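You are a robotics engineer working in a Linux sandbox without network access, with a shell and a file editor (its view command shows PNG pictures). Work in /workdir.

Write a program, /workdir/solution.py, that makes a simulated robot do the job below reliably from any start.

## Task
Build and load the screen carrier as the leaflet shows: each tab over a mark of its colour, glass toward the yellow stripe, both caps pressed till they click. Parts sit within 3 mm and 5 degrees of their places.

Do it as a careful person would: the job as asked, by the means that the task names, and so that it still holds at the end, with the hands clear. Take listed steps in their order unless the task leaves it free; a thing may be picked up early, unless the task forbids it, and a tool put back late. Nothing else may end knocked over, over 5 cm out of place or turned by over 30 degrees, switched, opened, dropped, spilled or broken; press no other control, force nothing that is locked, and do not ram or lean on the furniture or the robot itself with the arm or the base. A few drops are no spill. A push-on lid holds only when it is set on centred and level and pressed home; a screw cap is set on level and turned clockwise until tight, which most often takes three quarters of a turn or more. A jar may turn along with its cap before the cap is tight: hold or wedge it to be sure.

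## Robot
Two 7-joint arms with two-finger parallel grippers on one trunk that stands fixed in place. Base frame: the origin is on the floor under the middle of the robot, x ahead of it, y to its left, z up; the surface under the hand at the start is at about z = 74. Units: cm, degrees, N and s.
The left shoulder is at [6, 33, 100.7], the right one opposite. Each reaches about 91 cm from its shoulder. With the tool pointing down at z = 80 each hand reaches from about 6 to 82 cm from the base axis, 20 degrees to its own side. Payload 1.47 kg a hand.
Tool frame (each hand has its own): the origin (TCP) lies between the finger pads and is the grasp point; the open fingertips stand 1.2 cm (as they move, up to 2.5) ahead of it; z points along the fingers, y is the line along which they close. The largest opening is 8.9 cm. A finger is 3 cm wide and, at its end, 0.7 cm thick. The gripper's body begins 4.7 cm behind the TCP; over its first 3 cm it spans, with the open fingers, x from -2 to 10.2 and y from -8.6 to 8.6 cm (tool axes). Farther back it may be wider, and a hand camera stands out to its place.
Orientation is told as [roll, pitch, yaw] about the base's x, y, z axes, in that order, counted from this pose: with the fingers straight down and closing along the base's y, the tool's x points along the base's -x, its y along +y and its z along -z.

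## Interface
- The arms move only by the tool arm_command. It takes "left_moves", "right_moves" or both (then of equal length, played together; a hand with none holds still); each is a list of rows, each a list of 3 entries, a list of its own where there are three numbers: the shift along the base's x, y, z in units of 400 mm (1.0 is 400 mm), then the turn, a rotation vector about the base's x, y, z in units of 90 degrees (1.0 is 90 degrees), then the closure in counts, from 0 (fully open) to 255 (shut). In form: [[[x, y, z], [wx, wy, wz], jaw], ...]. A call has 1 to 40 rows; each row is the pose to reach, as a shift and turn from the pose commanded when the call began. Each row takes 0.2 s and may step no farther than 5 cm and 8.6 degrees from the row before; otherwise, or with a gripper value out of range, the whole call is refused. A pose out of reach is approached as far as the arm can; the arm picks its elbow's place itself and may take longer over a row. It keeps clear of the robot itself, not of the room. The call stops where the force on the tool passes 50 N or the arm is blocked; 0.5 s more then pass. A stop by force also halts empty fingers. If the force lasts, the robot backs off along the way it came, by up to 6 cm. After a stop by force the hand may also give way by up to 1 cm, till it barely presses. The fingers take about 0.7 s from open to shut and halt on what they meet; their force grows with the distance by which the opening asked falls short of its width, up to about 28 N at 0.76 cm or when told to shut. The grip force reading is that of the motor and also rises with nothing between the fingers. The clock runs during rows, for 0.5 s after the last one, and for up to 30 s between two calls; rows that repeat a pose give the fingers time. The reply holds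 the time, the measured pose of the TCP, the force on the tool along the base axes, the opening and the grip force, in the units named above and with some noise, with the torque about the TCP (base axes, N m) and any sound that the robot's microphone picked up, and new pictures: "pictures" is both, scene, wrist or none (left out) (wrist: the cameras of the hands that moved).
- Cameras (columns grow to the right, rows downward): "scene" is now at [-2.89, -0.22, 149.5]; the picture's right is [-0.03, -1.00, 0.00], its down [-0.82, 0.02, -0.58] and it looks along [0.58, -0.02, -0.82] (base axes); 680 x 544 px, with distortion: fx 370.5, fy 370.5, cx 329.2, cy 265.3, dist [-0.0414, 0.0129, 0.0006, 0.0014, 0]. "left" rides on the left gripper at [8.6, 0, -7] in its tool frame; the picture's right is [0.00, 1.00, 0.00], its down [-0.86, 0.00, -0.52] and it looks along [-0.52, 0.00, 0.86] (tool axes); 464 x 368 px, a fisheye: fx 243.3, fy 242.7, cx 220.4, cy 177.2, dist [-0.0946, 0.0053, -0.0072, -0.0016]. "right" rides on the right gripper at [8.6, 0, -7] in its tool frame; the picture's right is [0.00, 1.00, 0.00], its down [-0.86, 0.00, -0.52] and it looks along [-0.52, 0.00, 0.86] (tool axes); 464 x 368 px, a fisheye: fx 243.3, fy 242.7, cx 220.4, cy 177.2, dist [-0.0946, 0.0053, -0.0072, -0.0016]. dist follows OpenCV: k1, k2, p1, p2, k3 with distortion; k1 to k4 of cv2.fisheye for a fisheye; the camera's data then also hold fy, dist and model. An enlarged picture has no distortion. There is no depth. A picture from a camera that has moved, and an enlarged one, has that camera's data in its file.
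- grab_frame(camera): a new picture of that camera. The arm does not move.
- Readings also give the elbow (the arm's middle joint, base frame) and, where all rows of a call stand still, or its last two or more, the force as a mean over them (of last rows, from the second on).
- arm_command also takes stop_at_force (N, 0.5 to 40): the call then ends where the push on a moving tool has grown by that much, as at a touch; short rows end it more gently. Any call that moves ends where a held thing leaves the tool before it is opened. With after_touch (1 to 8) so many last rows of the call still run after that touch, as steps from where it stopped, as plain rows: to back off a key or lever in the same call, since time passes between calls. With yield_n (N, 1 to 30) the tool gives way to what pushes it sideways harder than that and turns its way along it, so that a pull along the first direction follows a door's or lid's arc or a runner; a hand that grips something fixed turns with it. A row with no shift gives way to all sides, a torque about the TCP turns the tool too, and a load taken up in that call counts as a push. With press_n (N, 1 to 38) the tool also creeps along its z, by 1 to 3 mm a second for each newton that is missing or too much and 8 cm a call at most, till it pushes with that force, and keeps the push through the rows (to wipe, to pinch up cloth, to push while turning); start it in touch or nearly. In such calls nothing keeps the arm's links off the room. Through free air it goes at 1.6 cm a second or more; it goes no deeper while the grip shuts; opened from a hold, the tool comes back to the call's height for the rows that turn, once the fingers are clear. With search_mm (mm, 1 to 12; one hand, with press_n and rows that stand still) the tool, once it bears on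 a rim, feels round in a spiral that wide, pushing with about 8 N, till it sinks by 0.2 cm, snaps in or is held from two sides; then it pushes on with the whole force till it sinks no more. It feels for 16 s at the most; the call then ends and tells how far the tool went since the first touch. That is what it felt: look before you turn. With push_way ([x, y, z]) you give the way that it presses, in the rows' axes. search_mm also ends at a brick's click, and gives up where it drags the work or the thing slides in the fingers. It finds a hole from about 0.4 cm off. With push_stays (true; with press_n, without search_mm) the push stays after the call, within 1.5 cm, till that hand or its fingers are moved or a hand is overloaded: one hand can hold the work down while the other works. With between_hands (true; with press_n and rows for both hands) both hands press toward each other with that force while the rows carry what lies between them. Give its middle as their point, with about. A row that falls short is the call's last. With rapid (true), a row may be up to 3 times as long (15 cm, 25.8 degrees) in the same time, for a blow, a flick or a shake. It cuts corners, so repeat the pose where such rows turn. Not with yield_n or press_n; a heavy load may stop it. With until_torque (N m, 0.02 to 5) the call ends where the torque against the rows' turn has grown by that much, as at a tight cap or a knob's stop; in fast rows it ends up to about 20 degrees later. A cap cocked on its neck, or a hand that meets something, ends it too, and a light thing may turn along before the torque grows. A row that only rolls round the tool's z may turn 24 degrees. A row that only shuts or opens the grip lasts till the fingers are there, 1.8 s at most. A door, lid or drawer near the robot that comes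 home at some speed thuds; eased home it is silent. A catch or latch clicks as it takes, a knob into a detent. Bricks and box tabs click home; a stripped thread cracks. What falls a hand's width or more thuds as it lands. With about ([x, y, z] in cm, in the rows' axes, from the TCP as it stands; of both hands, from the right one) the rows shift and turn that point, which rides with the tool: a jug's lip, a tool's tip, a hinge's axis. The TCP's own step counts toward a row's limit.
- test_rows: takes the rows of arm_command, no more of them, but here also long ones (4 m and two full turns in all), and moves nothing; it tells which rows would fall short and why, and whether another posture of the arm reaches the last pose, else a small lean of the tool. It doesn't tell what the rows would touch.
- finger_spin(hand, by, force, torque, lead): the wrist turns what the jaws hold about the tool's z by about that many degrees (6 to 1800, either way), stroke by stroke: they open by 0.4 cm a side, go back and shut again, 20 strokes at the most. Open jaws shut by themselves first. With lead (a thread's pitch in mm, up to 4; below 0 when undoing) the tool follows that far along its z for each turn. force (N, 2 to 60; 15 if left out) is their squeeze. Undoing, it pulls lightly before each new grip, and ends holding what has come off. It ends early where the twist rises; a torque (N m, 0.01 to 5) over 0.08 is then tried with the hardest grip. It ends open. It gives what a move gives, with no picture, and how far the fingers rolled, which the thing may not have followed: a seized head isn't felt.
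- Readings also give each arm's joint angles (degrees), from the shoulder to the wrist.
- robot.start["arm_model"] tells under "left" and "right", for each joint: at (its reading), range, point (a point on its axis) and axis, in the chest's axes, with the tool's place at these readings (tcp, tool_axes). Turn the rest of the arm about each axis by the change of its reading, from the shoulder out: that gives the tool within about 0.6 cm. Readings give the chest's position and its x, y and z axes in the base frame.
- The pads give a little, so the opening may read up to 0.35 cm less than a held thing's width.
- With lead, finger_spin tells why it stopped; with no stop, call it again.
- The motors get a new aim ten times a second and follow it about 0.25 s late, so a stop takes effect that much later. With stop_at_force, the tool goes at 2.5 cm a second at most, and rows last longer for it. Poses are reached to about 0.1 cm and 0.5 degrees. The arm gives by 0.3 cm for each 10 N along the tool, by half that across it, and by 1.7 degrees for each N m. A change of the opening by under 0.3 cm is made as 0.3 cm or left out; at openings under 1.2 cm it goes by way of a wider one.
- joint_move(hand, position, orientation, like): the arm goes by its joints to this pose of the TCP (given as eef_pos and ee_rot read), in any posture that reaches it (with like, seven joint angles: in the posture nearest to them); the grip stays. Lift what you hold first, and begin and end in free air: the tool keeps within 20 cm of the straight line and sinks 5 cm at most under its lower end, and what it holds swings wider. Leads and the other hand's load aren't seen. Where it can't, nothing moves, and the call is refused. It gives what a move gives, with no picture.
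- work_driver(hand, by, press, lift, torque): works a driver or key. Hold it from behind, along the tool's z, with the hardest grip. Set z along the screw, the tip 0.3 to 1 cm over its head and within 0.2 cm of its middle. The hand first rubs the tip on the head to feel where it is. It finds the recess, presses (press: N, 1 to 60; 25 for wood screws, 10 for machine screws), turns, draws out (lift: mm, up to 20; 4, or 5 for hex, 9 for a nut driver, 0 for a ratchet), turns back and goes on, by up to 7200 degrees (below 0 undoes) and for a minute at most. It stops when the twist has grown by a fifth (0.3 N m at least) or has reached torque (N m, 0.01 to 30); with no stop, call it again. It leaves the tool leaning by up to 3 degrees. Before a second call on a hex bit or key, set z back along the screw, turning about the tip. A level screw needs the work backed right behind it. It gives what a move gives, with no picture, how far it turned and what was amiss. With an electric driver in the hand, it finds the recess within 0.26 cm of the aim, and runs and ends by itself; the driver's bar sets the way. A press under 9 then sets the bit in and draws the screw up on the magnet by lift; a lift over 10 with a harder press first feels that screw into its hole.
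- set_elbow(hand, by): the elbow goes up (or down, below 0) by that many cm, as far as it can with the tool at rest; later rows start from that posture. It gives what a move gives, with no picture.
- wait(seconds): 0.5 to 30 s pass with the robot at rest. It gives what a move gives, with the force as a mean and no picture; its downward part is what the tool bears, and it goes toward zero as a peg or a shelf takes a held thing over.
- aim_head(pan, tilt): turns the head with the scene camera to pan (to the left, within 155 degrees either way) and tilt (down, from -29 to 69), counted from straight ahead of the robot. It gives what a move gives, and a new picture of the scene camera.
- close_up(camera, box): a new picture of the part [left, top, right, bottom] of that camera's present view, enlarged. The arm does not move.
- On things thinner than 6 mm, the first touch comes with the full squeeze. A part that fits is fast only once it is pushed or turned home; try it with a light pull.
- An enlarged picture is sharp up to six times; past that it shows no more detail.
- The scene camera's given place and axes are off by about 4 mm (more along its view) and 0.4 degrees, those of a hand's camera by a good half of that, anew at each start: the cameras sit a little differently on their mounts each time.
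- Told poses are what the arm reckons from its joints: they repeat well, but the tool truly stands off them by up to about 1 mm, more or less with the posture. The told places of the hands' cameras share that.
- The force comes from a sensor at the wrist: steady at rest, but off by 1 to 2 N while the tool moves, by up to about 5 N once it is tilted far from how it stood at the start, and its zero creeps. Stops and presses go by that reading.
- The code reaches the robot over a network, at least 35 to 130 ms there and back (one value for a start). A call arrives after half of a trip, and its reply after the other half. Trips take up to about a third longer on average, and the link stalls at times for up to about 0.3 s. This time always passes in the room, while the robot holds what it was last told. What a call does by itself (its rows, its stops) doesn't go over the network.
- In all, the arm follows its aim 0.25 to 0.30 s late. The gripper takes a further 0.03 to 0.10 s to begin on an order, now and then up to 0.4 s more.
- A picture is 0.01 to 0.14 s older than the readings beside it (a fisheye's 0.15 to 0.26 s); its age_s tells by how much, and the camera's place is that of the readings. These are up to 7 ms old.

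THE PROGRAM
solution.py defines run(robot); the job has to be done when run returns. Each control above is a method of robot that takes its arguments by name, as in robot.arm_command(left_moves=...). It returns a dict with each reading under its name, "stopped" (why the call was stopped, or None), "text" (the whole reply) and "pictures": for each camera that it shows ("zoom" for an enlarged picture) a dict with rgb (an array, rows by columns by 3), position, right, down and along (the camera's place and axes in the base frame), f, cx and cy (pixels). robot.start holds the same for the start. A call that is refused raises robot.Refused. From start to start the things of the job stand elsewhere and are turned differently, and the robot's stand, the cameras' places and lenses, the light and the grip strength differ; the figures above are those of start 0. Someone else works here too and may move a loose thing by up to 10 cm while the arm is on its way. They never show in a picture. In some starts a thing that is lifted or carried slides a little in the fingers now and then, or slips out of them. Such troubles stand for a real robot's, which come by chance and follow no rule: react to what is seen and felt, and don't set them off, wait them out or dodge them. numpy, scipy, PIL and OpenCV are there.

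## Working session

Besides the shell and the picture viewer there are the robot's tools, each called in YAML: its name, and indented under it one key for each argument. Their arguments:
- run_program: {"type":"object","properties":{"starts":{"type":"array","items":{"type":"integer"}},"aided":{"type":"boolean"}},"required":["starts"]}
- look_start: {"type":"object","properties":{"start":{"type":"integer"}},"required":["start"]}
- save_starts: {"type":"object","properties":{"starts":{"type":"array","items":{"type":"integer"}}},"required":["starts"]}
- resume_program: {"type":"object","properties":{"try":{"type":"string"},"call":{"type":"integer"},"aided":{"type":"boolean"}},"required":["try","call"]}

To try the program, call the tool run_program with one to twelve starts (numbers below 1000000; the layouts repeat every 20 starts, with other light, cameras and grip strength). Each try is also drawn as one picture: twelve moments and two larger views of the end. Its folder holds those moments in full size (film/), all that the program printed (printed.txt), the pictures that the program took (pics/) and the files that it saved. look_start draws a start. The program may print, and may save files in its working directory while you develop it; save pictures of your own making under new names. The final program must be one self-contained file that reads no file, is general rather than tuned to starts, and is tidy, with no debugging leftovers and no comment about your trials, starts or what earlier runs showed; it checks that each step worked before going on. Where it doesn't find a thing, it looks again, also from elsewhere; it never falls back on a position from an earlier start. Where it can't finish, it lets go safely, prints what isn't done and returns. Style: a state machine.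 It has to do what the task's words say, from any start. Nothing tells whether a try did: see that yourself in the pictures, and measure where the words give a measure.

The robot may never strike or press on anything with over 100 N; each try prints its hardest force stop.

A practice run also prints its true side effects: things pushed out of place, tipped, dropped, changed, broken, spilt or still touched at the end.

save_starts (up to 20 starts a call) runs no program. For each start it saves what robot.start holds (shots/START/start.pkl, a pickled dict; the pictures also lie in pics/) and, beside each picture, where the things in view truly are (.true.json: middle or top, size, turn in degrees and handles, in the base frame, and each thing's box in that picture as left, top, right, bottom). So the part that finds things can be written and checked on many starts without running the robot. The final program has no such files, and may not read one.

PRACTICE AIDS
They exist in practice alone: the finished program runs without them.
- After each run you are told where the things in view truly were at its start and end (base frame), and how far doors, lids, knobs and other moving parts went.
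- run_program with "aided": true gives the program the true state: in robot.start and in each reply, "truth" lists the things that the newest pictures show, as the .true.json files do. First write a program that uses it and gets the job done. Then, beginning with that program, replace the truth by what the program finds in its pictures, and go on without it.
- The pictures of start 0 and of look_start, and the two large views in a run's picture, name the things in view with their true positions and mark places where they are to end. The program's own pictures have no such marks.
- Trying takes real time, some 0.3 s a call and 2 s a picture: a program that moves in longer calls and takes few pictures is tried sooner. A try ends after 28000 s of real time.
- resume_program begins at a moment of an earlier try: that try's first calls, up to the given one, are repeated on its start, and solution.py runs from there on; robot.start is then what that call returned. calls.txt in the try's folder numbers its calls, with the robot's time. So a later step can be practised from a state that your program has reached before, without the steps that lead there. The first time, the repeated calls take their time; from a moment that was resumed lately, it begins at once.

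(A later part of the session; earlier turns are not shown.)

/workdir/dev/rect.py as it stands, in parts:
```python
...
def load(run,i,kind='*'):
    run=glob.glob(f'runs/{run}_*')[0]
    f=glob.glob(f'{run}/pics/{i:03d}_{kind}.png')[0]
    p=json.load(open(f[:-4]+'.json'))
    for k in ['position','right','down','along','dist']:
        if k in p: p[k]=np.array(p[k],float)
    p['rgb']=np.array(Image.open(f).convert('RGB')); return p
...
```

```bash
cd /workdir; ls; ls src dev runs; cat src/a_geometry.py; cat src/d_arm.py
```

```text
dev
pics
runs
shots
solution.py
src
start0
view
dev:
e1.py
e2.py
e3.py
e4.py
e5.py
e6.py
e7.py
lib0.py
lib1.py
montage.py
reach.py
rect.py
sheet.py
summ.py
t_post.py

runs:
002_start1
003_start14
004_start0
005_start0
006_start0
007_start0
008_start10
009_start10
010_start10

src:
a_geometry.py
d_arm.py
"""Builds and loads the screen carrier: panels, rails, screens, keeper bar, caps.

Lengths are in cm and angles in degrees. A pose is a 4 x 4 matrix in the robot's base frame.
A part's own frame has x along the part, y across it and its origin in the middle of its top.
The carrier's frame lies on the table under the base's middle, with x away from the stripe.
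"""
import itertools
from dataclasses import dataclass, field

import cv2
import numpy as np
from scipy import ndimage
from scipy.spatial.transform import Rotation

TABLE = 74.0
DOWN = np.diag([-1.0, 1.0, -1.0, 1.0])


class Trouble(Exception):
    """A step did not work, and the job cannot go on from here."""


# ---------------------------------------------------------------- poses

def frame(x=0.0, y=0.0, z=0.0, yaw=0.0, pitch=0.0, roll=0.0):
    pose = np.eye(4)
    pose[:3, :3] = Rotation.from_euler("xyz", [roll, pitch, yaw], degrees=True).as_matrix()
    pose[:3, 3] = x, y, z
    return pose


def unframe(pose):
    """The six numbers from which frame() makes this pose."""
    roll, pitch, yaw = Rotation.from_matrix(pose[:3, :3]).as_euler("xyz", degrees=True)
    return np.array([*pose[:3, 3], yaw, pitch, roll])


def inverse(pose):
    return np.linalg.inv(pose)


def carry(pose, points):
    return np.asarray(points, float) @ pose[:3, :3].T + pose[:3, 3]


def shifted(pose, by):
    return frame(*by) @ pose


def raised(pose, height):
    return shifted(pose, (0.0, 0.0, height))


def heading(pose):
    return np.degrees(np.arctan2(pose[1, 0], pose[0, 0]))


def unit(vector):
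    vector = np.asarray(vector, float)
    return vector / np.maximum(np.linalg.norm(vector, axis=-1, keepdims=True), 1e-9)


def wrap(angle):
    return (angle + 180.0) % 360.0 - 180.0


def direction(angle):
    return np.array([np.cos(np.radians(angle)), np.sin(np.radians(angle)), 0.0])


def bearing(vector):
    return np.degrees(np.arctan2(vector[1], vector[0]))


# ---------------------------------------------------------------- arms

SHOULDERS = {"left": np.array([6.0, 33.0, 100.7]), "right": np.array([6.0, -33.0, 100.7])}
UPPER_ARM, FOREARM, FOREARM_BEND = 29.77, 35.11, np.radians(12.75)
WRIST_BACK, WRIST_ASIDE = 24.7, 7.6
STRETCH = 64.2
FULL_OPENING = 8.89
FINGERTIP = 2.5
CLEAR_HEIGHT = TABLE + 12.6


def posture(hand, tool):
    """With the elbow up: shoulder-to-wrist distance, wrist bend, and wrist roll (0 to 360)."""
    shoulder, along = SHOULDERS[hand], tool[:3, 2]
    forearm = unit((tool[:3, 3] - shoulder) * (1, 1, 0))
    for _ in range(4):
        aside = unit(forearm - along * (forearm @ along))
        span = tool[:3, 3] - WRIST_BACK * along - WRIST_ASIDE * aside - shoulder
        stretch = np.linalg.norm(span)
        cosine = (stretch ** 2 + FOREARM ** 2 - UPPER_ARM ** 2) / (2 * stretch * FOREARM)
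        slope = np.arcsin(span[2] / stretch) - np.arccos(np.clip(cosine, -1, 1)) - FOREARM_BEND
        forearm = np.cos(slope) * unit(span * (1, 1, 0)) + (0, 0, np.sin(slope))
    bend = np.degrees(np.arccos(np.clip(forearm @ along, -1, 1)))
    roll = np.degrees(np.arctan2(np.cross(aside, tool[:3, 0]) @ along, -aside @ tool[:3, 0]))
    return stretch, bend, roll % 360.0


def strain(hand, tools):
    """How awkward these tool poses are for the arm; infinite if one is out of its reach."""
    total = 0.0
    for tool in tools:
        stretch, bend, roll = posture(hand, tool)
        room = min(roll, 360.0 - roll)
        if stretch > STRETCH or bend < 18.0 or room < 10.0:
            return np.inf
        total += (max(0.0, stretch - 63.0) + max(0.0, 30.0 - bend) / 6
                  + (max(0.0, 45.0 - room) / 15) ** 2)
    return total / len(tools)


def within_reach(hand, tool, limit=STRETCH):
    """The pose, drawn level toward the shoulder until the arm reaches it."""
    for _ in range(8):
        excess = posture(hand, tool)[0] - limit
        if excess <= 0:
            break
        tool = shifted(tool, unit((SHOULDERS[hand] - tool[:3, 3]) * (1, 1, 0)) * (excess + 0.02))
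    return tool


class Arm:
    """One arm with its gripper. It keeps track of the pose that was last commanded."""

    def __init__(self, link, hand):
        self.link, self.hand = link, hand
        self.jaw = 0
        self.aim = self.pose

    def reading(self, name):
        return self.link.readings[f"{self.hand}_{name}"]

    @property
    def pose(self):
        roll, pitch, yaw = self.reading("ee_rot")
        return frame(*self.reading("eef_pos"), yaw, pitch, roll) @ DOWN

    @property
    def opening(self):
        return self.reading("opening")

    @property
    def force(self):
        return np.array(self.reading("wrist_force"))

    def unwound(self, tool, roll):
        """The pose's six numbers, with the yaw counted the way that the wrist can turn."""
        numbers = unframe(tool @ DOWN)
        guide = bearing(tool[:3, 3] - SHOULDERS[self.hand]) + roll
        numbers[3] = guide + wrap(numbers[3] - guide)
        return numbers

    def steps(self, waypoints, pace):
        last_joint = self.reading("joint angles")[6]
        here = self.unwound(self.aim, 180 + (last_joint if self.hand == "left" else -last_joint))
        poses = []
        for tool in waypoints:
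            there = unframe(tool @ DOWN)
            there[3] = here[3] + wrap(there[3] - here[3])
            if abs(there[3] - here[3]) > 3.0:
                there = self.unwound(tool, posture(self.hand, tool)[2])
            change = there - here
            count = int(max(1, np.ceil(np.linalg.norm(change[:3]) / pace),
                            np.ceil(np.abs(change[3:]).sum() / 8.0)))
            poses += [frame(*(here + change * k / count)) @ DOWN for k in range(1, count + 1)]
            here = there
        return poses

    def play(self, poses, **options):
        """Sends the poses as rows. Returns why the arm stopped, or None."""
        while poses:
            rows = []
            for tool in poses[:40]:
                turn = Rotation.from_matrix(tool[:3, :3] @ self.aim[:3, :3].T).as_rotvec(degrees=True)
                if np.linalg.norm(turn) > 170.0:
                    break
                shift = tool[:3, 3] - self.aim[:3, 3]
                rows.append([(shift / 40.0).tolist(), (turn / 90.0).tolist(), self.jaw])
            start, end = self.aim, poses[len(rows) - 1]
            poses = poses[len(rows):]
            stopped = self.link.call("arm_command", **{f"{self.hand}_moves": rows}, **options)["stopped"]
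            self.aim = end
            if stopped and "row's line" in stopped:
                line = unit(end[:3, 3] - start[:3, 3])
                self.aim = shifted(end, line * ((self.pose[:3, 3] - end[:3, 3]) @ line))
            elif stopped or "press_n" in options:
                self.aim = self.pose
            if stopped:
                return stopped
        return None

    def set_jaw(self, opening):
        self.jaw = int(round(255 * (1 - min(opening, FULL_OPENING) / FULL_OPENING)))

    def grip(self, opening, by=(0.0, 0.0, 0.0)):
        """Sets the opening (0 squeezes), with a small shift of the tool if asked."""
        self.set_jaw(opening)
        self.play([shifted(self.aim, by)] * 2)

    def move(self, *waypoints, pace=3.0, rest=1, **options):
        poses = self.steps(waypoints, pace)
        return self.play(poses + poses[-1:] * rest, **options)

    def feel(self, tool, force, pace=0.5):
        """Moves slowly to the pose. Tells whether it met that force on the way."""
        return self.move(tool, pace=pace, rest=0, stop_at_force=force) is not None

    def error(self, tool):
        """Distance and angle from the measured pose to this one."""
        turn = Rotation.from_matrix(tool[:3, :3] @ self.pose[:3, :3].T).magnitude()
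        return np.linalg.norm(tool[:3, 3] - self.pose[:3, 3]), np.degrees(turn)

    def settle(self, tool, within=0.06, tries=3):
        """Trims the pose in free air until the readings agree with it."""
        for _ in range(tries):
            distance, angle = self.error(tool)
            if distance <= within and angle <= 0.25:
                break
            self.move(tool @ inverse(self.pose) @ self.aim, pace=1.0, rest=0)

    def travel(self, tool, hang=FINGERTIP, opening=None):
        """Goes up, over everything on the table and down to the pose.

        hang is how far the fingers or their load reach below the tool point.
        """
        if opening is not None:
            self.set_jaw(opening)
        height = CLEAR_HEIGHT + hang
        for attempt in range(3):
            distance, angle = self.error(tool)
            if np.linalg.norm((tool - self.pose)[:2, 3]) < 1.5 and angle < 5.0:
                way = [tool]
            else:
                way = [raised(end, max(0.0, height - end[2, 3])) for end in (self.aim, tool)] + [tool]
                way = [within_reach(self.hand, way[0]), within_reach(self.hand, way[1]), tool]
            poses = self.steps(way, 3.0)
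            poses = [within_reach(self.hand, pose, STRETCH + 0.3) if pose[2, 3] > height - 0.01 else pose
                     for pose in poses]
            stopped = self.play(poses + poses[-1:])
            distance, angle = self.error(tool)
            if distance < 0.3 and angle < 0.8:
                return
            self.aim = self.pose
            if stopped and attempt and "force" not in stopped:
                self.unwind(within_reach(self.hand, raised(tool, max(0.0, height + 5 - tool[2, 3]))))
        raise Trouble(f"the {self.hand} arm does not get to where it is needed")

    def unwind(self, tool):
        """Takes a fresh posture at this pose, going by the joints."""
        self.move(within_reach(self.hand, raised(self.aim, max(0.0, tool[2, 3] - self.aim[2, 3]))))
        x, y, z, yaw, pitch, roll = unframe(tool @ DOWN).tolist()
        side = 1.0 if self.hand == "left" else -1.0
        _, bend, wrist = posture(self.hand, tool)
        like = [-side * bearing(tool[:3, 3] - SHOULDERS[self.hand]), 20.0, 0.0, 100.0, 0.0, bend,
                side * (wrist - 180.0)]
        try:
            self.link.call("joint_move", hand=self.hand, position=[x, y, z],
                           orientation=[roll, pitch, yaw], like=[float(v) for v in like])
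        except self.link.robot.Refused:
            pass
        self.aim = self.pose

    def park(self):
        side = np.sign(SHOULDERS[self.hand][1])
        self.travel(frame(36.0, 57.0 * side, 102.0, 180.0 + 40.0 * side) @ DOWN)


class Link:
    """The connection to the robot, with its newest readings."""

    def __init__(self, robot):
        self.robot = robot
        self.readings = dict(robot.start)

    def call(self, control, **arguments):
        reply = getattr(self.robot, control)(**arguments)
        self.readings.update(reply)
        return reply
```

```bash
cd /workdir; cat dev/lib0.py dev/lib1.py dev/rect.py dev/sheet.py; head -60 view/truth.txt
```

```text
import numpy as np, pickle, time
import cv2
from scipy.spatial.transform import Rotation as Ro
R0=np.diag([-1.,1,-1])
def rpy(r,p,y): return Ro.from_euler('xyz',[r,p,y],degrees=True).as_matrix()@R0
def Rz(a): return Ro.from_euler('z',a,degrees=True).as_matrix()
def Ry(a): return Ro.from_euler('y',a,degrees=True).as_matrix()
def Rx(a): return Ro.from_euler('x',a,degrees=True).as_matrix()
class Bot:
    def __init__(s,robot):
        s.r=robot; s.st=robot.start; s.jaw={'left':0,'right':0}; s.n=0; s.log=[]
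    def pose(s,h): return np.array(s.st[h+'_eef_pos']),rpy(*s.st[h+'_ee_rot'])
    def upd(s,r):
        if 'left_eef_pos' in r: s.st=r
        return r
    def show(s,h,tag=''):
        t=s.st
        print(f"{tag:14s} t={t['time']} {h} p={t[h+'_eef_pos']} r={t[h+'_ee_rot']} F={t[h+'_wrist_force']} M={t[h+'_moment']} o={t[h+'_opening']} g={t[h+'_grasp_force']} j={t[h+'_joint angles']} stop={t['stopped']}")
    def move(s,h,p=None,R=None,jaw=None,step=4.,astep=8.,hold=0,**kw):
        p0,Ra=s.pose(h)
        p=p0 if p is None else np.array(p,float); R=Ra if R is None else R
        if jaw is not None: s.jaw[h]=jaw
        w=Ro.from_matrix(R@Ra.T).as_rotvec(degrees=True); d=p-p0
        n=int(max(1,np.ceil(np.linalg.norm(d)/step),np.ceil(np.linalg.norm(w)/astep)))
        rows=[[list(d*k/n/40),list(w*k/n/90),s.jaw[h]] for k in range(1,n+1)]
        rows+=[rows[-1]]*hold
        rows=[[[float(v) for v in a],[float(v) for v in b],c] for a,b,c in rows]
        return s.upd(s.r.arm_command(**{h+'_moves':rows},**kw))
    def rel(s,h,d,**kw):
        p,R=s.pose(h); return s.move(h,p+np.array(d,float),**kw)
    def jm(s,h,p,R,like=None):
        o=Ro.from_matrix(R@R0.T).as_euler('xyz',degrees=True)
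        kw={} if like is None else {'like':like}
        return s.upd(s.r.joint_move(hand=h,position=[float(v) for v in p],orientation=[float(v) for v in o],**kw))
    def grab(s,c):
        r=s.upd(s.r.grab_frame(camera=c)); return r['pictures'][c]
    def zoom(s,c,box):
        r=s.r.close_up(camera=c,box=[int(v) for v in box]); return r['pictures']['zoom']
def fish(pic,P):
    P=np.atleast_2d(P)-pic['position']
    x,y,z=P@pic['right'],P@pic['down'],P@pic['along']
    if pic.get('model')=='fisheye':
        r=np.hypot(x,y)+1e-12; t=np.arctan2(r,z); k=pic['dist']
        td=t*(1+k[0]*t**2+k[1]*t**4+k[2]*t**6+k[3]*t**8)
        return np.c_[pic['f']*td*x/r+pic['cx'],pic['fy']*td*y/r+pic['cy']]
    x,y=x/z,y/z
    if pic.get('model')=='radial':
        k1,k2,p1,p2,k3=pic['dist']; r2=x*x+y*y; g=1+k1*r2+k2*r2*r2+k3*r2**3
        x,y=x*g+2*p1*x*y+p2*(r2+2*x*x),y*g+p1*(r2+2*y*y)+2*p2*x*y
    return np.c_[pic['f']*x+pic['cx'],pic.get('fy',pic['f'])*y+pic['cy']]
SH={'left':np.array([6,33.]),'right':np.array([6,-33.])}
def eul(e): return Rz(e[2])@Ry(e[1])@Rx(e[0])@R0
class Bot2(Bot):
    def __init__(s,robot):
        Bot.__init__(s,robot); s.cmd={}
        for h in SH: s.sync(h)
    def sync(s,h):
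        p=np.array(s.st[h+'_eef_pos']); e=np.array(s.st[h+'_ee_rot'],float)
        j7=s.st[h+'_joint angles'][6]; rho=j7+180 if h=='left' else 180-j7
        d=p[:2]-SH[h]; y=rho+np.degrees(np.arctan2(d[1],d[0]))
        e[2]+=360*np.round((y-e[2])/360); s.cmd[h]=(p,e)
    def go(s,h,p=None,yaw=None,pitch=None,roll=None,jaw=None,step=4.,hold=0,**kw):
        p0,e0=s.cmd[h]
        p=p0 if p is None else np.array(p,float)
        e=np.array([e0[0] if roll is None else roll,e0[1] if pitch is None else pitch,e0[2] if yaw is None else yaw],float)
        if jaw is not None: s.jaw[h]=jaw
        n=int(max(1,np.ceil(np.linalg.norm(p-p0)/step),np.ceil(np.abs(e-e0).sum()/8)))
        P=[(p0+(p-p0)*k/n,e0+(e-e0)*k/n) for k in range(1,n+1)]; P+=[P[-1]]*hold
        while P:
            m=40 if abs(e-e0).sum()<160 else 20
            C,P=P[:m],P[m:]; pa,ea=s.cmd[h]
            rows=[[[float(v) for v in (q-pa)/40],[float(v) for v in Ro.from_matrix(eul(f)@eul(ea).T).as_rotvec(degrees=True)/90],s.jaw[h]] for q,f in C]
            r=s.upd(s.r.arm_command(**{h+'_moves':rows},**kw)); s.cmd[h]=C[-1]
            if r['stopped'] or 'press_n' in kw:
                s.sync(h); 
                if r['stopped']: break
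        return r
    def by(s,h,d,**kw): return s.go(h,s.cmd[h][0]+np.array(d,float),**kw)
import sys,glob,json,numpy as np,cv2
sys.path.insert(0,'dev')
from lib0 import *
from PIL import Image
def load(run,i,kind='*'):
    run=glob.glob(f'runs/{run}_*')[0]
    f=glob.glob(f'{run}/pics/{i:03d}_{kind}.png')[0]
    p=json.load(open(f[:-4]+'.json'))
    for k in ['position','right','down','along','dist']:
        if k in p: p[k]=np.array(p[k],float)
    p['rgb']=np.array(Image.open(f).convert('RGB')); return p
def rect(p,o,ex,ey,xr,yr,s=100,gain=1.,grid=True):
    o,ex,ey=map(lambda v:np.array(v,float),(o,ex,ey))
    xs=np.arange(xr[0],xr[1],1/s); ys=np.arange(yr[1],yr[0],-1/s)
    X,Y=np.meshgrid(xs,ys)
    uv=fish(p,o+X.reshape(-1,1)*ex+Y.reshape(-1,1)*ey).astype(np.float32)
    im=cv2.remap(p['rgb'],uv[:,0].reshape(X.shape),uv[:,1].reshape(X.shape),cv2.INTER_CUBIC)
    im=(255*(im/255.)**(1/gain)).astype(np.uint8)
    if grid:
        ov=im.copy()
        for x in np.arange(np.ceil(xr[0]),xr[1]):
            u=int(round((x-xr[0])*s)); cv2.line(ov,(u,0),(u,im.shape[0]),(255,255,0),1); cv2.putText(im,f'{x:.0f}',(u+2,14),0,.5,(255,0,0),1);cv2.putText(ov,f'{x:.0f}',(u+2,14),0,.5,(255,0,0),1)
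        for y in np.arange(np.ceil(yr[0]),yr[1]):
            v=int(round((yr[1]-y)*s)); cv2.line(ov,(0,v),(im.shape[1],v),(255,255,0),1); cv2.putText(im,f'{y:.0f}',(2,v-2),0,.5,(255,0,0),1);cv2.putText(ov,f'{y:.0f}',(2,v-2),0,.5,(255,0,0),1)
        im=cv2.addWeighted(im,.7,ov,.3,0)
    return im
def stack(ims,f='view/a.png'):
    w=max(i.shape[1] for i in ims)
    Image.fromarray(np.vstack([np.pad(i,((0,4),(0,w-i.shape[1]),(0,0))) for i in ims])).save(f)
import sys,glob
from PIL import Image, ImageDraw
run=glob.glob(f'runs/{sys.argv[1]}_*')[0] if not '/' in sys.argv[1] else sys.argv[1]
sel=sys.argv[2].split(',') ; cols=int(sys.argv[3]) if len(sys.argv)>3 else 3; sz=int(sys.argv[4]) if len(sys.argv)>4 else 600
ids=[]
for s in sel:
    if '-' in s: a,b=s.split('-'); ids+=list(range(int(a),int(b)+1))
    else: ids.append(int(s))
fs=[f for i in ids for f in sorted(glob.glob(f'{run}/pics/{i:03d}_*.png'))]
ims=[Image.open(f).convert('RGB') for f in fs]
hh=max(int(sz*i.height/max(i.width,i.height)) for i in ims)
W=Image.new('RGB',(cols*sz,((len(fs)+cols-1)//cols)*hh))
for k,(f,im) in enumerate(zip(fs,ims)):
    s=sz/max(im.size); im=im.resize((int(im.width*s),int(im.height*s)),Image.LANCZOS)
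    ImageDraw.Draw(im).text((3,3),f.split('/')[-1],fill=(255,255,0))
    W.paste(im,((k%cols)*sz,(k//cols)*hh))
W.save('view/a.png')
0 [45.22, 9.91, 104.74] [49.51, -37.68, 101.46] [-1.7, 54.7] [-0.01, 0.0, 100.69]
    carrier base [49.6, -5.1, 74.8] [21.0, 22.8, 1.6] -83.0 0 [74.0, 75.6]
    ribbed side panel [45.8, 22.2, 77.8] [1.1, 21.2, 6.6] -87.0 1 [74.5, 81.1]
    notched cross rail [46.2, 15.0, 77.3] [20.0, 0.8, 5.6] 3.0 0 [74.5, 80.0]
    ribbed side panel [46.0, 18.5, 77.8] [1.1, 21.2, 6.6] -87.0 1 [74.5, 81.1]
    notched cross rail [46.4, 11.2, 77.3] [20.0, 0.8, 5.6] 3.0 0 [74.5, 80.0]
    keeper bar [54.6, 35.8, 74.5] [2.4, 22.0, 1.0] 98.0 0 [74.0, 75.0]
    green-tabbed screen [52.2, -28.6, 78.9] [16.4, 0.3, 8.7] -91.0 0 [74.6, 83.3]
    green-tabbed screen [43.5, -28.5, 78.9] [16.4, 0.3, 8.7] -91.0 0 [74.6, 83.3]
    green-tabbed screen [58.0, -28.7, 78.9] [16.4, 0.3, 8.7] 89.0 0 [74.6, 83.3]
    purple-tabbed screen [40.6, -28.5, 79.0] [16.4, 0.3, 8.9] -91.0 0 [74.6, 83.5]
    purple-tabbed screen [49.3, -28.6, 79.0] [16.4, 0.3, 8.9] 89.0 0 [74.6, 83.5]
    red-tabbed screen [46.4, -28.5, 79.1] [16.4, 0.3, 9.1] -91.0 0 [74.6, 83.7]
    red-tabbed screen [55.1, -28.6, 79.1] [16.4, 0.3, 9.1] -91.0 0 [74.6, 83.7]
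    locking cap [59.6, -42.6, 74.8] [2.2, 2.2, 1.7] -136.0 0 [74.0, 75.7]
    locking cap [66.4, -28.7, 74.8] [2.2, 2.2, 1.7] 134.0 0 [74.0, 75.7]
    slotted screen holder [49.3, -28.6, 75.1] [18.0, 21.5, 2.2] -91.0 0 [74.0, 76.2]
1 [50.17, 8.73, 102.24] [43.72, -35.05, 101.78] [-4.5, 52.9] [0.01, 0.01, 100.7]
    carrier base [58.9, -8.3, 74.8] [21.0, 22.8, 1.6] -88.0 0 [74.0, 75.6]
    ribbed side panel [56.6, 21.9, 77.8] [1.1, 21.2, 6.6] -86.0 1 [74.5, 81.1]
    notched cross rail [57.1, 14.7, 77.3] [20.0, 0.8, 5.6] 4.0 0 [74.5, 80.0]
    ribbed side panel [56.8, 18.2, 77.8] [1.1, 21.2, 6.6] -86.0 1 [74.5, 81.1]
    notched cross rail [57.3, 10.9, 77.3] [20.0, 0.8, 5.6] 4.0 0 [74.5, 80.0]
    keeper bar [53.1, 35.7, 74.5] [2.4, 22.0, 1.0] -102.0 0 [74.0, 75.0]
    green-tabbed screen [55.9, -30.9, 78.9] [16.4, 0.3, 8.7] -87.0 0 [74.6, 83.3]
    green-tabbed screen [47.2, -31.4, 78.9] [16.4, 0.3, 8.7] -87.0 0 [74.6, 83.3]
    green-tabbed screen [61.6, -30.5, 78.9] [16.4, 0.3, 8.7] 93.0 0 [74.6, 83.3]
    purple-tabbed screen [44.3, -31.6, 79.0] [16.4, 0.3, 8.9] -87.0 0 [74.6, 83.5]
    purple-tabbed screen [53.0, -31.1, 79.0] [16.4, 0.3, 8.9] 93.0 0 [74.6, 83.5]
    red-tabbed screen [50.1, -31.2, 79.1] [16.4, 0.3, 9.1] -87.0 0 [74.6, 83.7]
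    red-tabbed screen [58.8, -30.7, 79.1] [16.4, 0.3, 9.1] -87.0 0 [74.6, 83.7]
    locking cap [41.1, -48.4, 74.8] [2.2, 2.2, 1.7] 167.0 0 [74.0, 75.7]
    locking cap [56.8, -44.7, 74.8] [2.2, 2.2, 1.7] -163.0 0 [74.0, 75.7]
    slotted screen holder [53.0, -31.1, 75.1] [18.0, 21.5, 2.2] -87.0 0 [74.0, 76.2]
2 [49.28, 20.59, 97.95] [43.26, -16.33, 104.5] [-1.8, 41.6] [0.02, -0.0, 100.72]
    carrier base [58.1, 4.1, 74.8] [21.0, 22.8, 1.6] 91.0 0 [74.0, 75.6]
    ribbed side panel [64.3, 36.2, 77.8] [1.1, 21.2, 6.6] -92.0 1 [74.5, 81.1]
    notched cross rail [64.1, 29.0, 77.3] [20.0, 0.8, 5.6] -2.0 0 [74.5, 80.0]
    ribbed side panel [64.2, 32.4, 77.8] [1.1, 21.2, 6.6] -92.0 1 [74.5, 81.1]
    notched cross rail [64.0, 25.2, 77.3] [20.0, 0.8, 5.6] -2.0 0 [74.5, 80.0]
    keeper bar [74.9, 54.3, 74.5] [2.4, 22.0, 1.0] -49.0 0 [74.0, 75.0]
    green-tabbed screen [62.7, -18.0, 78.9] [16.4, 0.3, 8.7] -91.0 0 [74.6, 83.3]
    green-tabbed screen [54.0, -17.8, 78.9] [16.4, 0.3, 8.7] -91.0 0 [74.6, 83.3]
    green-tabbed screen [68.5, -18.2, 78.9] [16.4, 0.3, 8.7] 89.0 0 [74.6, 83.3]
    purple-tabbed screen [51.1, -17.8, 79.0] [16.4, 0.3, 8.9] -91.0 0 [74.6, 83.5]
    purple-tabbed screen [59.8, -18.0, 79.0] [16.4, 0.3, 8.9] 89.0 0 [74.6, 83.5]
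    red-tabbed screen [56.9, -17.9, 79.1] [16.4, 0.3, 9.1] -91.0 0 [74.6, 83.7]
    red-tabbed screen [65.6, -18.1, 79.1] [16.4, 0.3, 9.1] -91.0 0 [74.6, 83.7]
    locking cap [48.0, -32.6, 74.8] [2.2, 2.2, 1.7] -67.0 0 [74.0, 75.7]
    locking cap [77.2, -17.8, 74.8] [2.2, 2.2, 1.7] 41.0 0 [74.0, 75.7]
    slotted panel holder [64.2, 30.9, 74.7] [15.0, 22.6, 1.5] -92.0 0 [74.0, 75.5]
3 [38.88, 4.57, 104.78] [40.31, -33.11, 106.99] [-4.9, 50.4] [-0.02, 0.0, 100.71]
    carrier base [58.3, -10.0, 74.8] [21.0, 22.8, 1.6] -90.0 0 [74.0, 75.6]
    ribbed side panel [57.7, 16.5, 77.8] [1.1, 21.2, 6.6] -95.0 1 [74.5, 81.1]
    notched cross rail [57.1, 9.2, 77.3] [20.0, 0.8, 5.6] -5.0 0 [74.5, 80.0]
    ribbed side panel [57.4, 12.7, 77.8] [1.1, 21.2, 6.6] -95.0 1 [74.5, 81.1]
    notched cross rail [56.8, 5.4, 77.3] [20.0, 0.8, 5.6] -5.0 0 [74.5, 80.0]
    keeper bar [69.8, 27.5, 74.5] [2.4, 22.0, 1.0] 110.0 0 [74.0, 75.0]
    green-tabbed screen [63.3, -31.3, 78.9] [16.4, 0.3, 8.7] -89.0 0 [74.6, 83.3]
    green-tabbed screen [54.6, -31.4, 78.9] [16.4, 0.3, 8.7] -89.0 0 [74.6, 83.3]
```

```bash
cd /workdir; python - <<'E'
import json,glob
for s in range(20):
    t=json.load(open(glob.glob(f'shots/{s}/pics/*scene*.true.json')[0]))
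    if s==0: print(json.dumps(t)[:1500])
E
cat dev/reach.py | head -60; ls shots/0/pics; cat dev/e7.py
```

```text
{"time_s": 0.0, "things": [{"name": "carrier base", "centre": [49.6, -5.1, 74.8], "size": [21.0, 22.8, 1.6], "yaw": -83.0, "tilt": 0, "foot_top_z": [74.0, 75.6], "box": [294, 228, 395, 318]}, {"name": "ribbed side panel", "centre": [45.8, 22.2, 77.8], "size": [1.1, 21.2, 6.6], "yaw": -87.0, "tilt": 1, "foot_top_z": [74.5, 81.1], "box": [214, 234, 232, 325]}, {"name": "notched cross rail", "centre": [46.2, 15.0, 77.3], "size": [20.0, 0.8, 5.6], "yaw": 3.0, "tilt": 0, "foot_top_z": [74.5, 80.0], "box": [253, 243, 261, 322]}, {"name": "ribbed side panel", "centre": [46.0, 18.5, 77.8], "size": [1.1, 21.2, 6.6], "yaw": -87.0, "tilt": 1, "foot_top_z": [74.5, 81.1], "box": [233, 234, 247, 324]}, {"name": "notched cross rail", "centre": [46.4, 11.2, 77.3], "size": [20.0, 0.8, 5.6], "yaw": 3.0, "tilt": 0, "foot_top_z": [74.5, 80.0], "box": [270, 242, 275, 320]}, {"name": "keeper bar", "centre": [54.6, 35.8, 74.5], "size": [2.4, 22.0, 1.0], "yaw": 98.0, "tilt": 0, "foot_top_z": [74.0, 75.0], "box": [170, 225, 186, 297]}, {"name": "green-tabbed screen", "centre": [52.2, -28.6, 78.9], "size": [16.4, 0.3, 8.7], "yaw": -91.0, "tilt": 0, "foot_top_z": [74.6, 83.3], "box": [402, 237, 475, 257]}, {"name": "green-tabbed screen", "centre": [43.5, -28.5, 78.9], "size": [16.4, 0.3, 8.7], "yaw": -91.0, "tilt": 0, "foot_top_z": [74.6, 83.3], "box": [407, 268, 484, 286]}, {"name": "green-tabbed screen", "centre": [58.0, -28.7, 78.9], "size": [16.4, 0.3, 8.7], "yaw": 89.0, "tilt": 0, "foot_top_z": [7
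import json,glob,pickle,numpy as np
L=np.array([6,33.]);Rr=np.array([6,-33.])
for n in range(20):
    T={}
    for c in ['scene','left','right']:
        for x in json.load(open(f'shots/{n}/pics/000_{c}.true.json'))['things']:
            T[(x['name'],tuple(x['centre']))]=x
    T=list(T.values())
    g=lambda k:[x for x in T if k in x['name']]
    d=lambda p,s:np.linalg.norm(np.array(p[:2])-s)
    b=g('base')[0]; a=np.radians(b['yaw']); ex=np.array([np.cos(a),np.sin(a)]); ey=np.array([-np.sin(a),np.cos(a)]); c=np.array(b['centre'][:2])
    f=lambda p:f"{d(p,L):.0f}/{d(p,Rr):.0f}"
    far=max(g('tabbed'),key=lambda x:x['centre'][0])
    print(n,'yaw',b['yaw'],'pan',[f(x['centre']) for x in g('ribbed')],'rail',[f(x['centre']) for x in g('notched')],'bar',f(g('keeper')[0]['centre']),'farscr',far['centre'][:2],f(far['centre']),'caps',[f(x['centre']) for x in g('cap')],
      '| grooves',f(c+8.5*ex),f(c-8.5*ex),'pins',f(c+9.5*ey),f(c-9.5*ey))
for n in range(20):
    s=pickle.load(open(f'shots/{n}/start.pkl','rb'))
    P=s['pictures']
    from scipy.spatial.transform import Rotation as Ro
    o=''
    for h in ['left','right']:
        R=Ro.from_euler('xyz',s[h+'_ee_rot'],degrees=True).as_matrix()@np.diag([-1,1,-1.])
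        p=P[h]
        o+=f" {np.round(R.T@(p['position']-s[h+'_eef_pos']),2)} {np.round(R.T@p['along'],3)} f{p['f']} {p['cx']},{p['cy']} {p['rgb'].shape}"
    p=P['scene']
    print(n,o,'|',p['f'],p['rgb'].shape,p['position'])
000_left.json
000_left.png
000_left.true.json
000_right.json
000_right.png
000_right.true.json
000_scene.json
000_scene.png
000_scene.true.json
def run(robot):
    b=Bot2(robot)
    h='left'
    b.go('right',[40,-50,105],180,0,0); b.show('right')
    t=[t for t in robot.start['truth'] if 'base' in t['name']][0]
    c=np.array(t['centre']); u=Rz(7)[:,0]
    R=eul([0,30,187]); print(R)
    corner=c+u*(11.4+2.2); corner[2]=74.35
    p=corner-R@[-1.5,0,1.9]
    b.go(h,[60,10,100],187,0,0,jaw=60)
    b.go(h,p+[-3,0,10],187,30,0,hold=1); b.show(h,'above')
    b.go(h,p+[0,0,3],hold=1); b.show(h,'above')
    b.go(h,p,step=1,stop_at_force=5,hold=1); b.show(h,'down')
    for k in range(6):
        b.by(h,-2*u,step=.5,stop_at_force=25); b.show(h,'pull')
        if b.st['stopped']: break
    b.by(h,u*1); b.by(h,[0,0,12]); b.grab('scene')
    print([t for t in b.st['truth'] if 'base' in t['name']])
    b.go(h,[45,40,105],180,0)
```

View /workdir/start0/pics/000_scene.png

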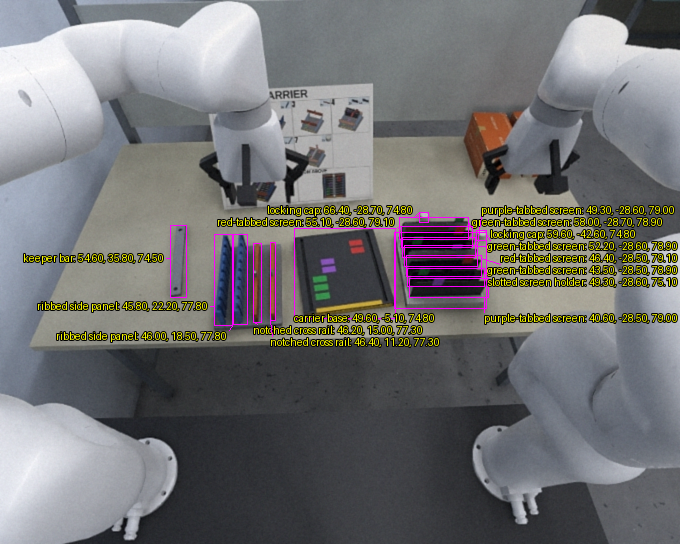

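```bash
cd /workdir; for r in 003 004 005 006 007; do ls runs/${r}_*/pics | grep png | tr '\n' ' '; echo; done; python dev/sheet.py 007 1-80 5 390
```

```text
000_left.png 000_right.png 000_scene.png 001_scene.png 002_zoom.png 003_zoom.png 004_zoom.png 005_zoom.png 006_zoom.png 
000_left.png 000_right.png 000_scene.png 005_left.png 006_zoom.png 007_zoom.png 008_zoom.png 010_left.png 011_zoom.png 013_left.png 014_zoom.png 017_left.png 018_zoom.png 019_zoom.png 020_zoom.png 
000_left.png 000_right.png 000_scene.png 025_left.png 027_left.png 030_right.png 031_zoom.png 032_zoom.png 033_zoom.png 034_zoom.png 036_zoom.png 047_left.png 049_left.png 052_right.png 053_zoom.png 054_zoom.png 055_zoom.png 056_zoom.png 058_zoom.png 072_left.png 075_zoom.png 076_zoom.png 078_zoom.png 079_zoom.png 
000_left.png 000_right.png 000_scene.png 004_zoom.png 006_zoom.png 008_zoom.png 011_zoom.png 013_zoom.png 016_zoom.png 017_zoom.png 025_zoom.png 027_zoom.png 030_right.png 031_zoom.png 037_right.png 040_zoom.png 042_zoom.png 043_zoom.png 052_right.png 055_zoom.png 064_right.png 068_zoom.png 078_right.png 080_zoom.png 082_zoom.png 
000_left.png 000_right.png 000_scene.png 009_zoom.png 012_zoom.png 016_right.png 017_zoom.png 023_right.png 027_zoom.png 028_zoom.png 029_zoom.png 039_right.png 043_zoom.png 053_right.png 057_zoom.png 068_right.png 071_zoom.png 073_zoom.png 
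```

View /workdir/view/a.png

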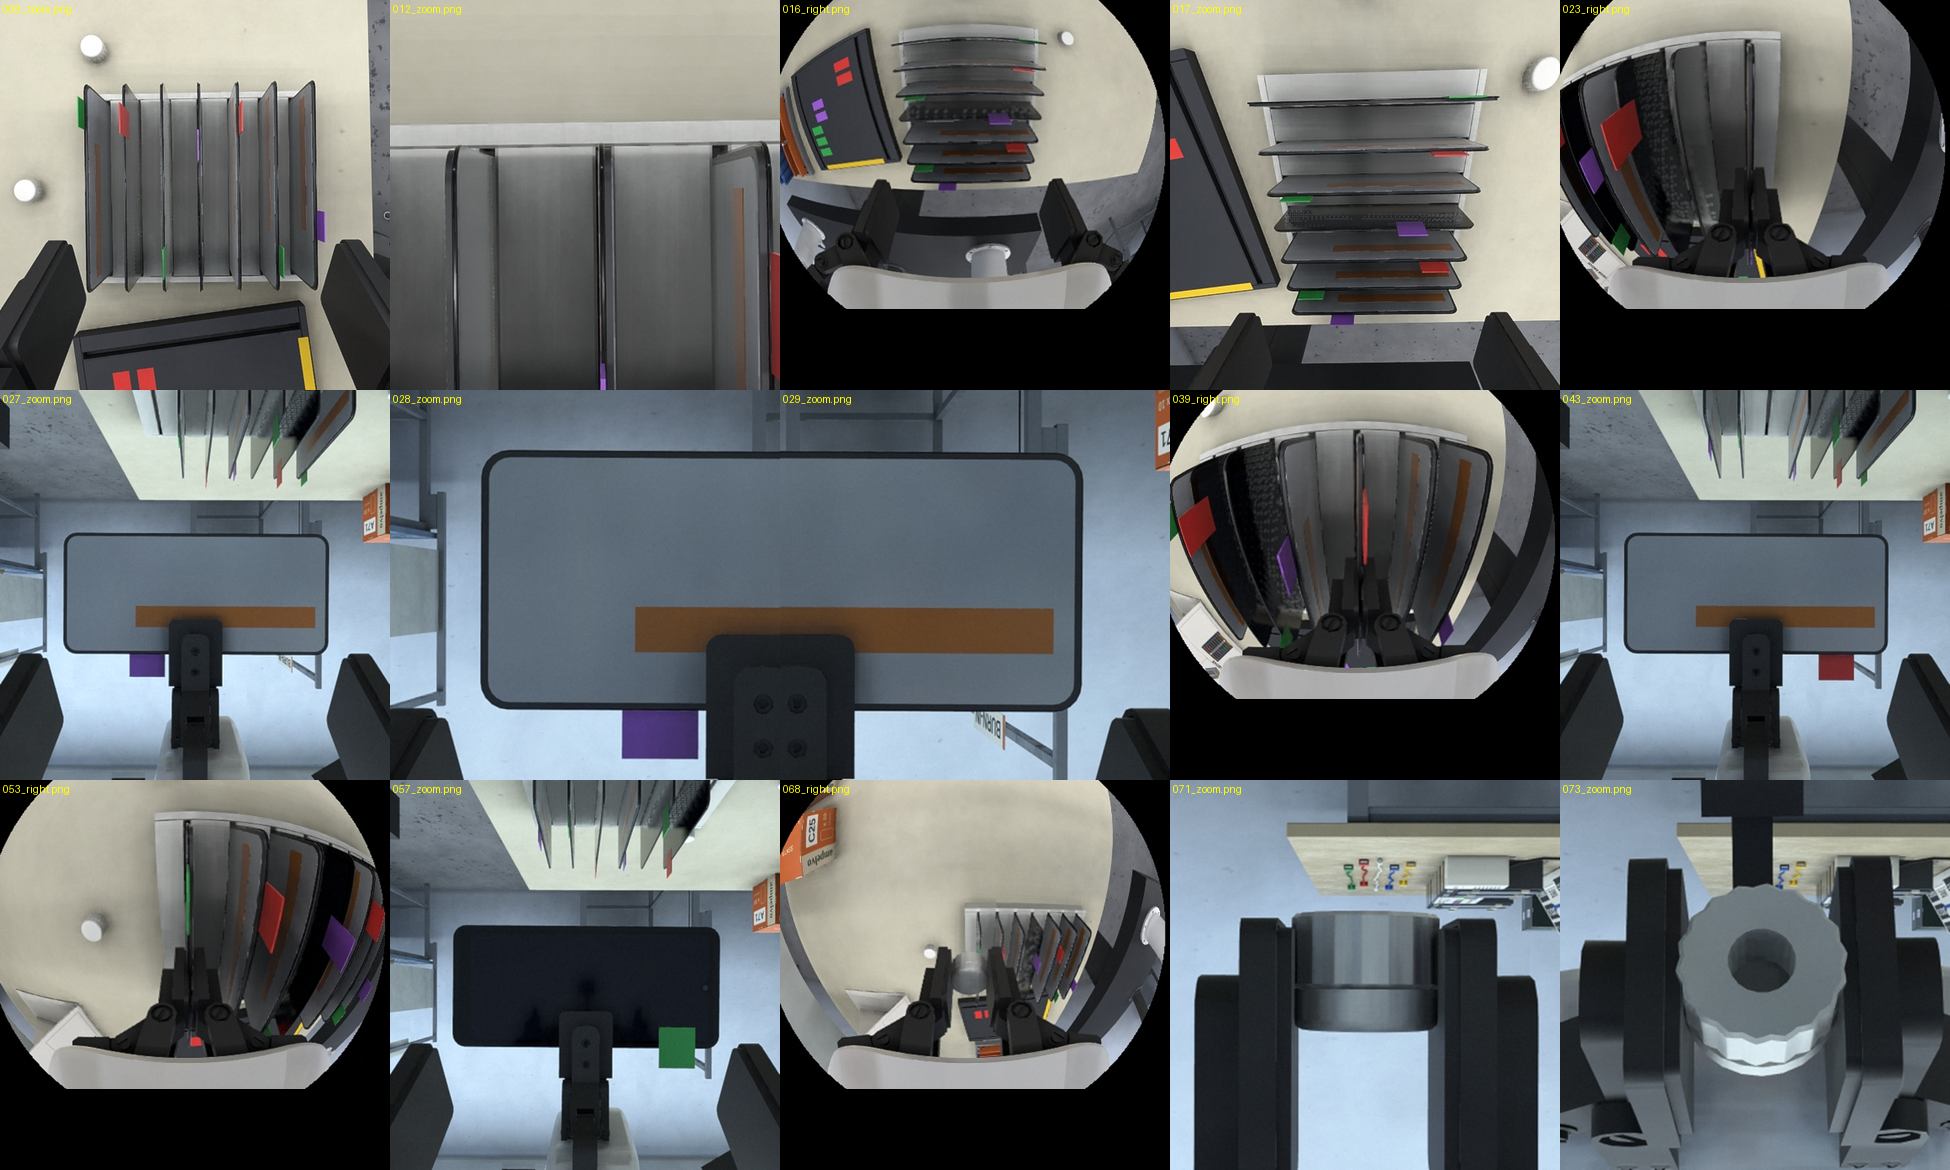

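```bash
cd /workdir; python dev/sheet.py 006 1-90 5 390; cp view/a.png view/b.png; python dev/sheet.py 004 1-90 4 480
```

```text
(no output)
```

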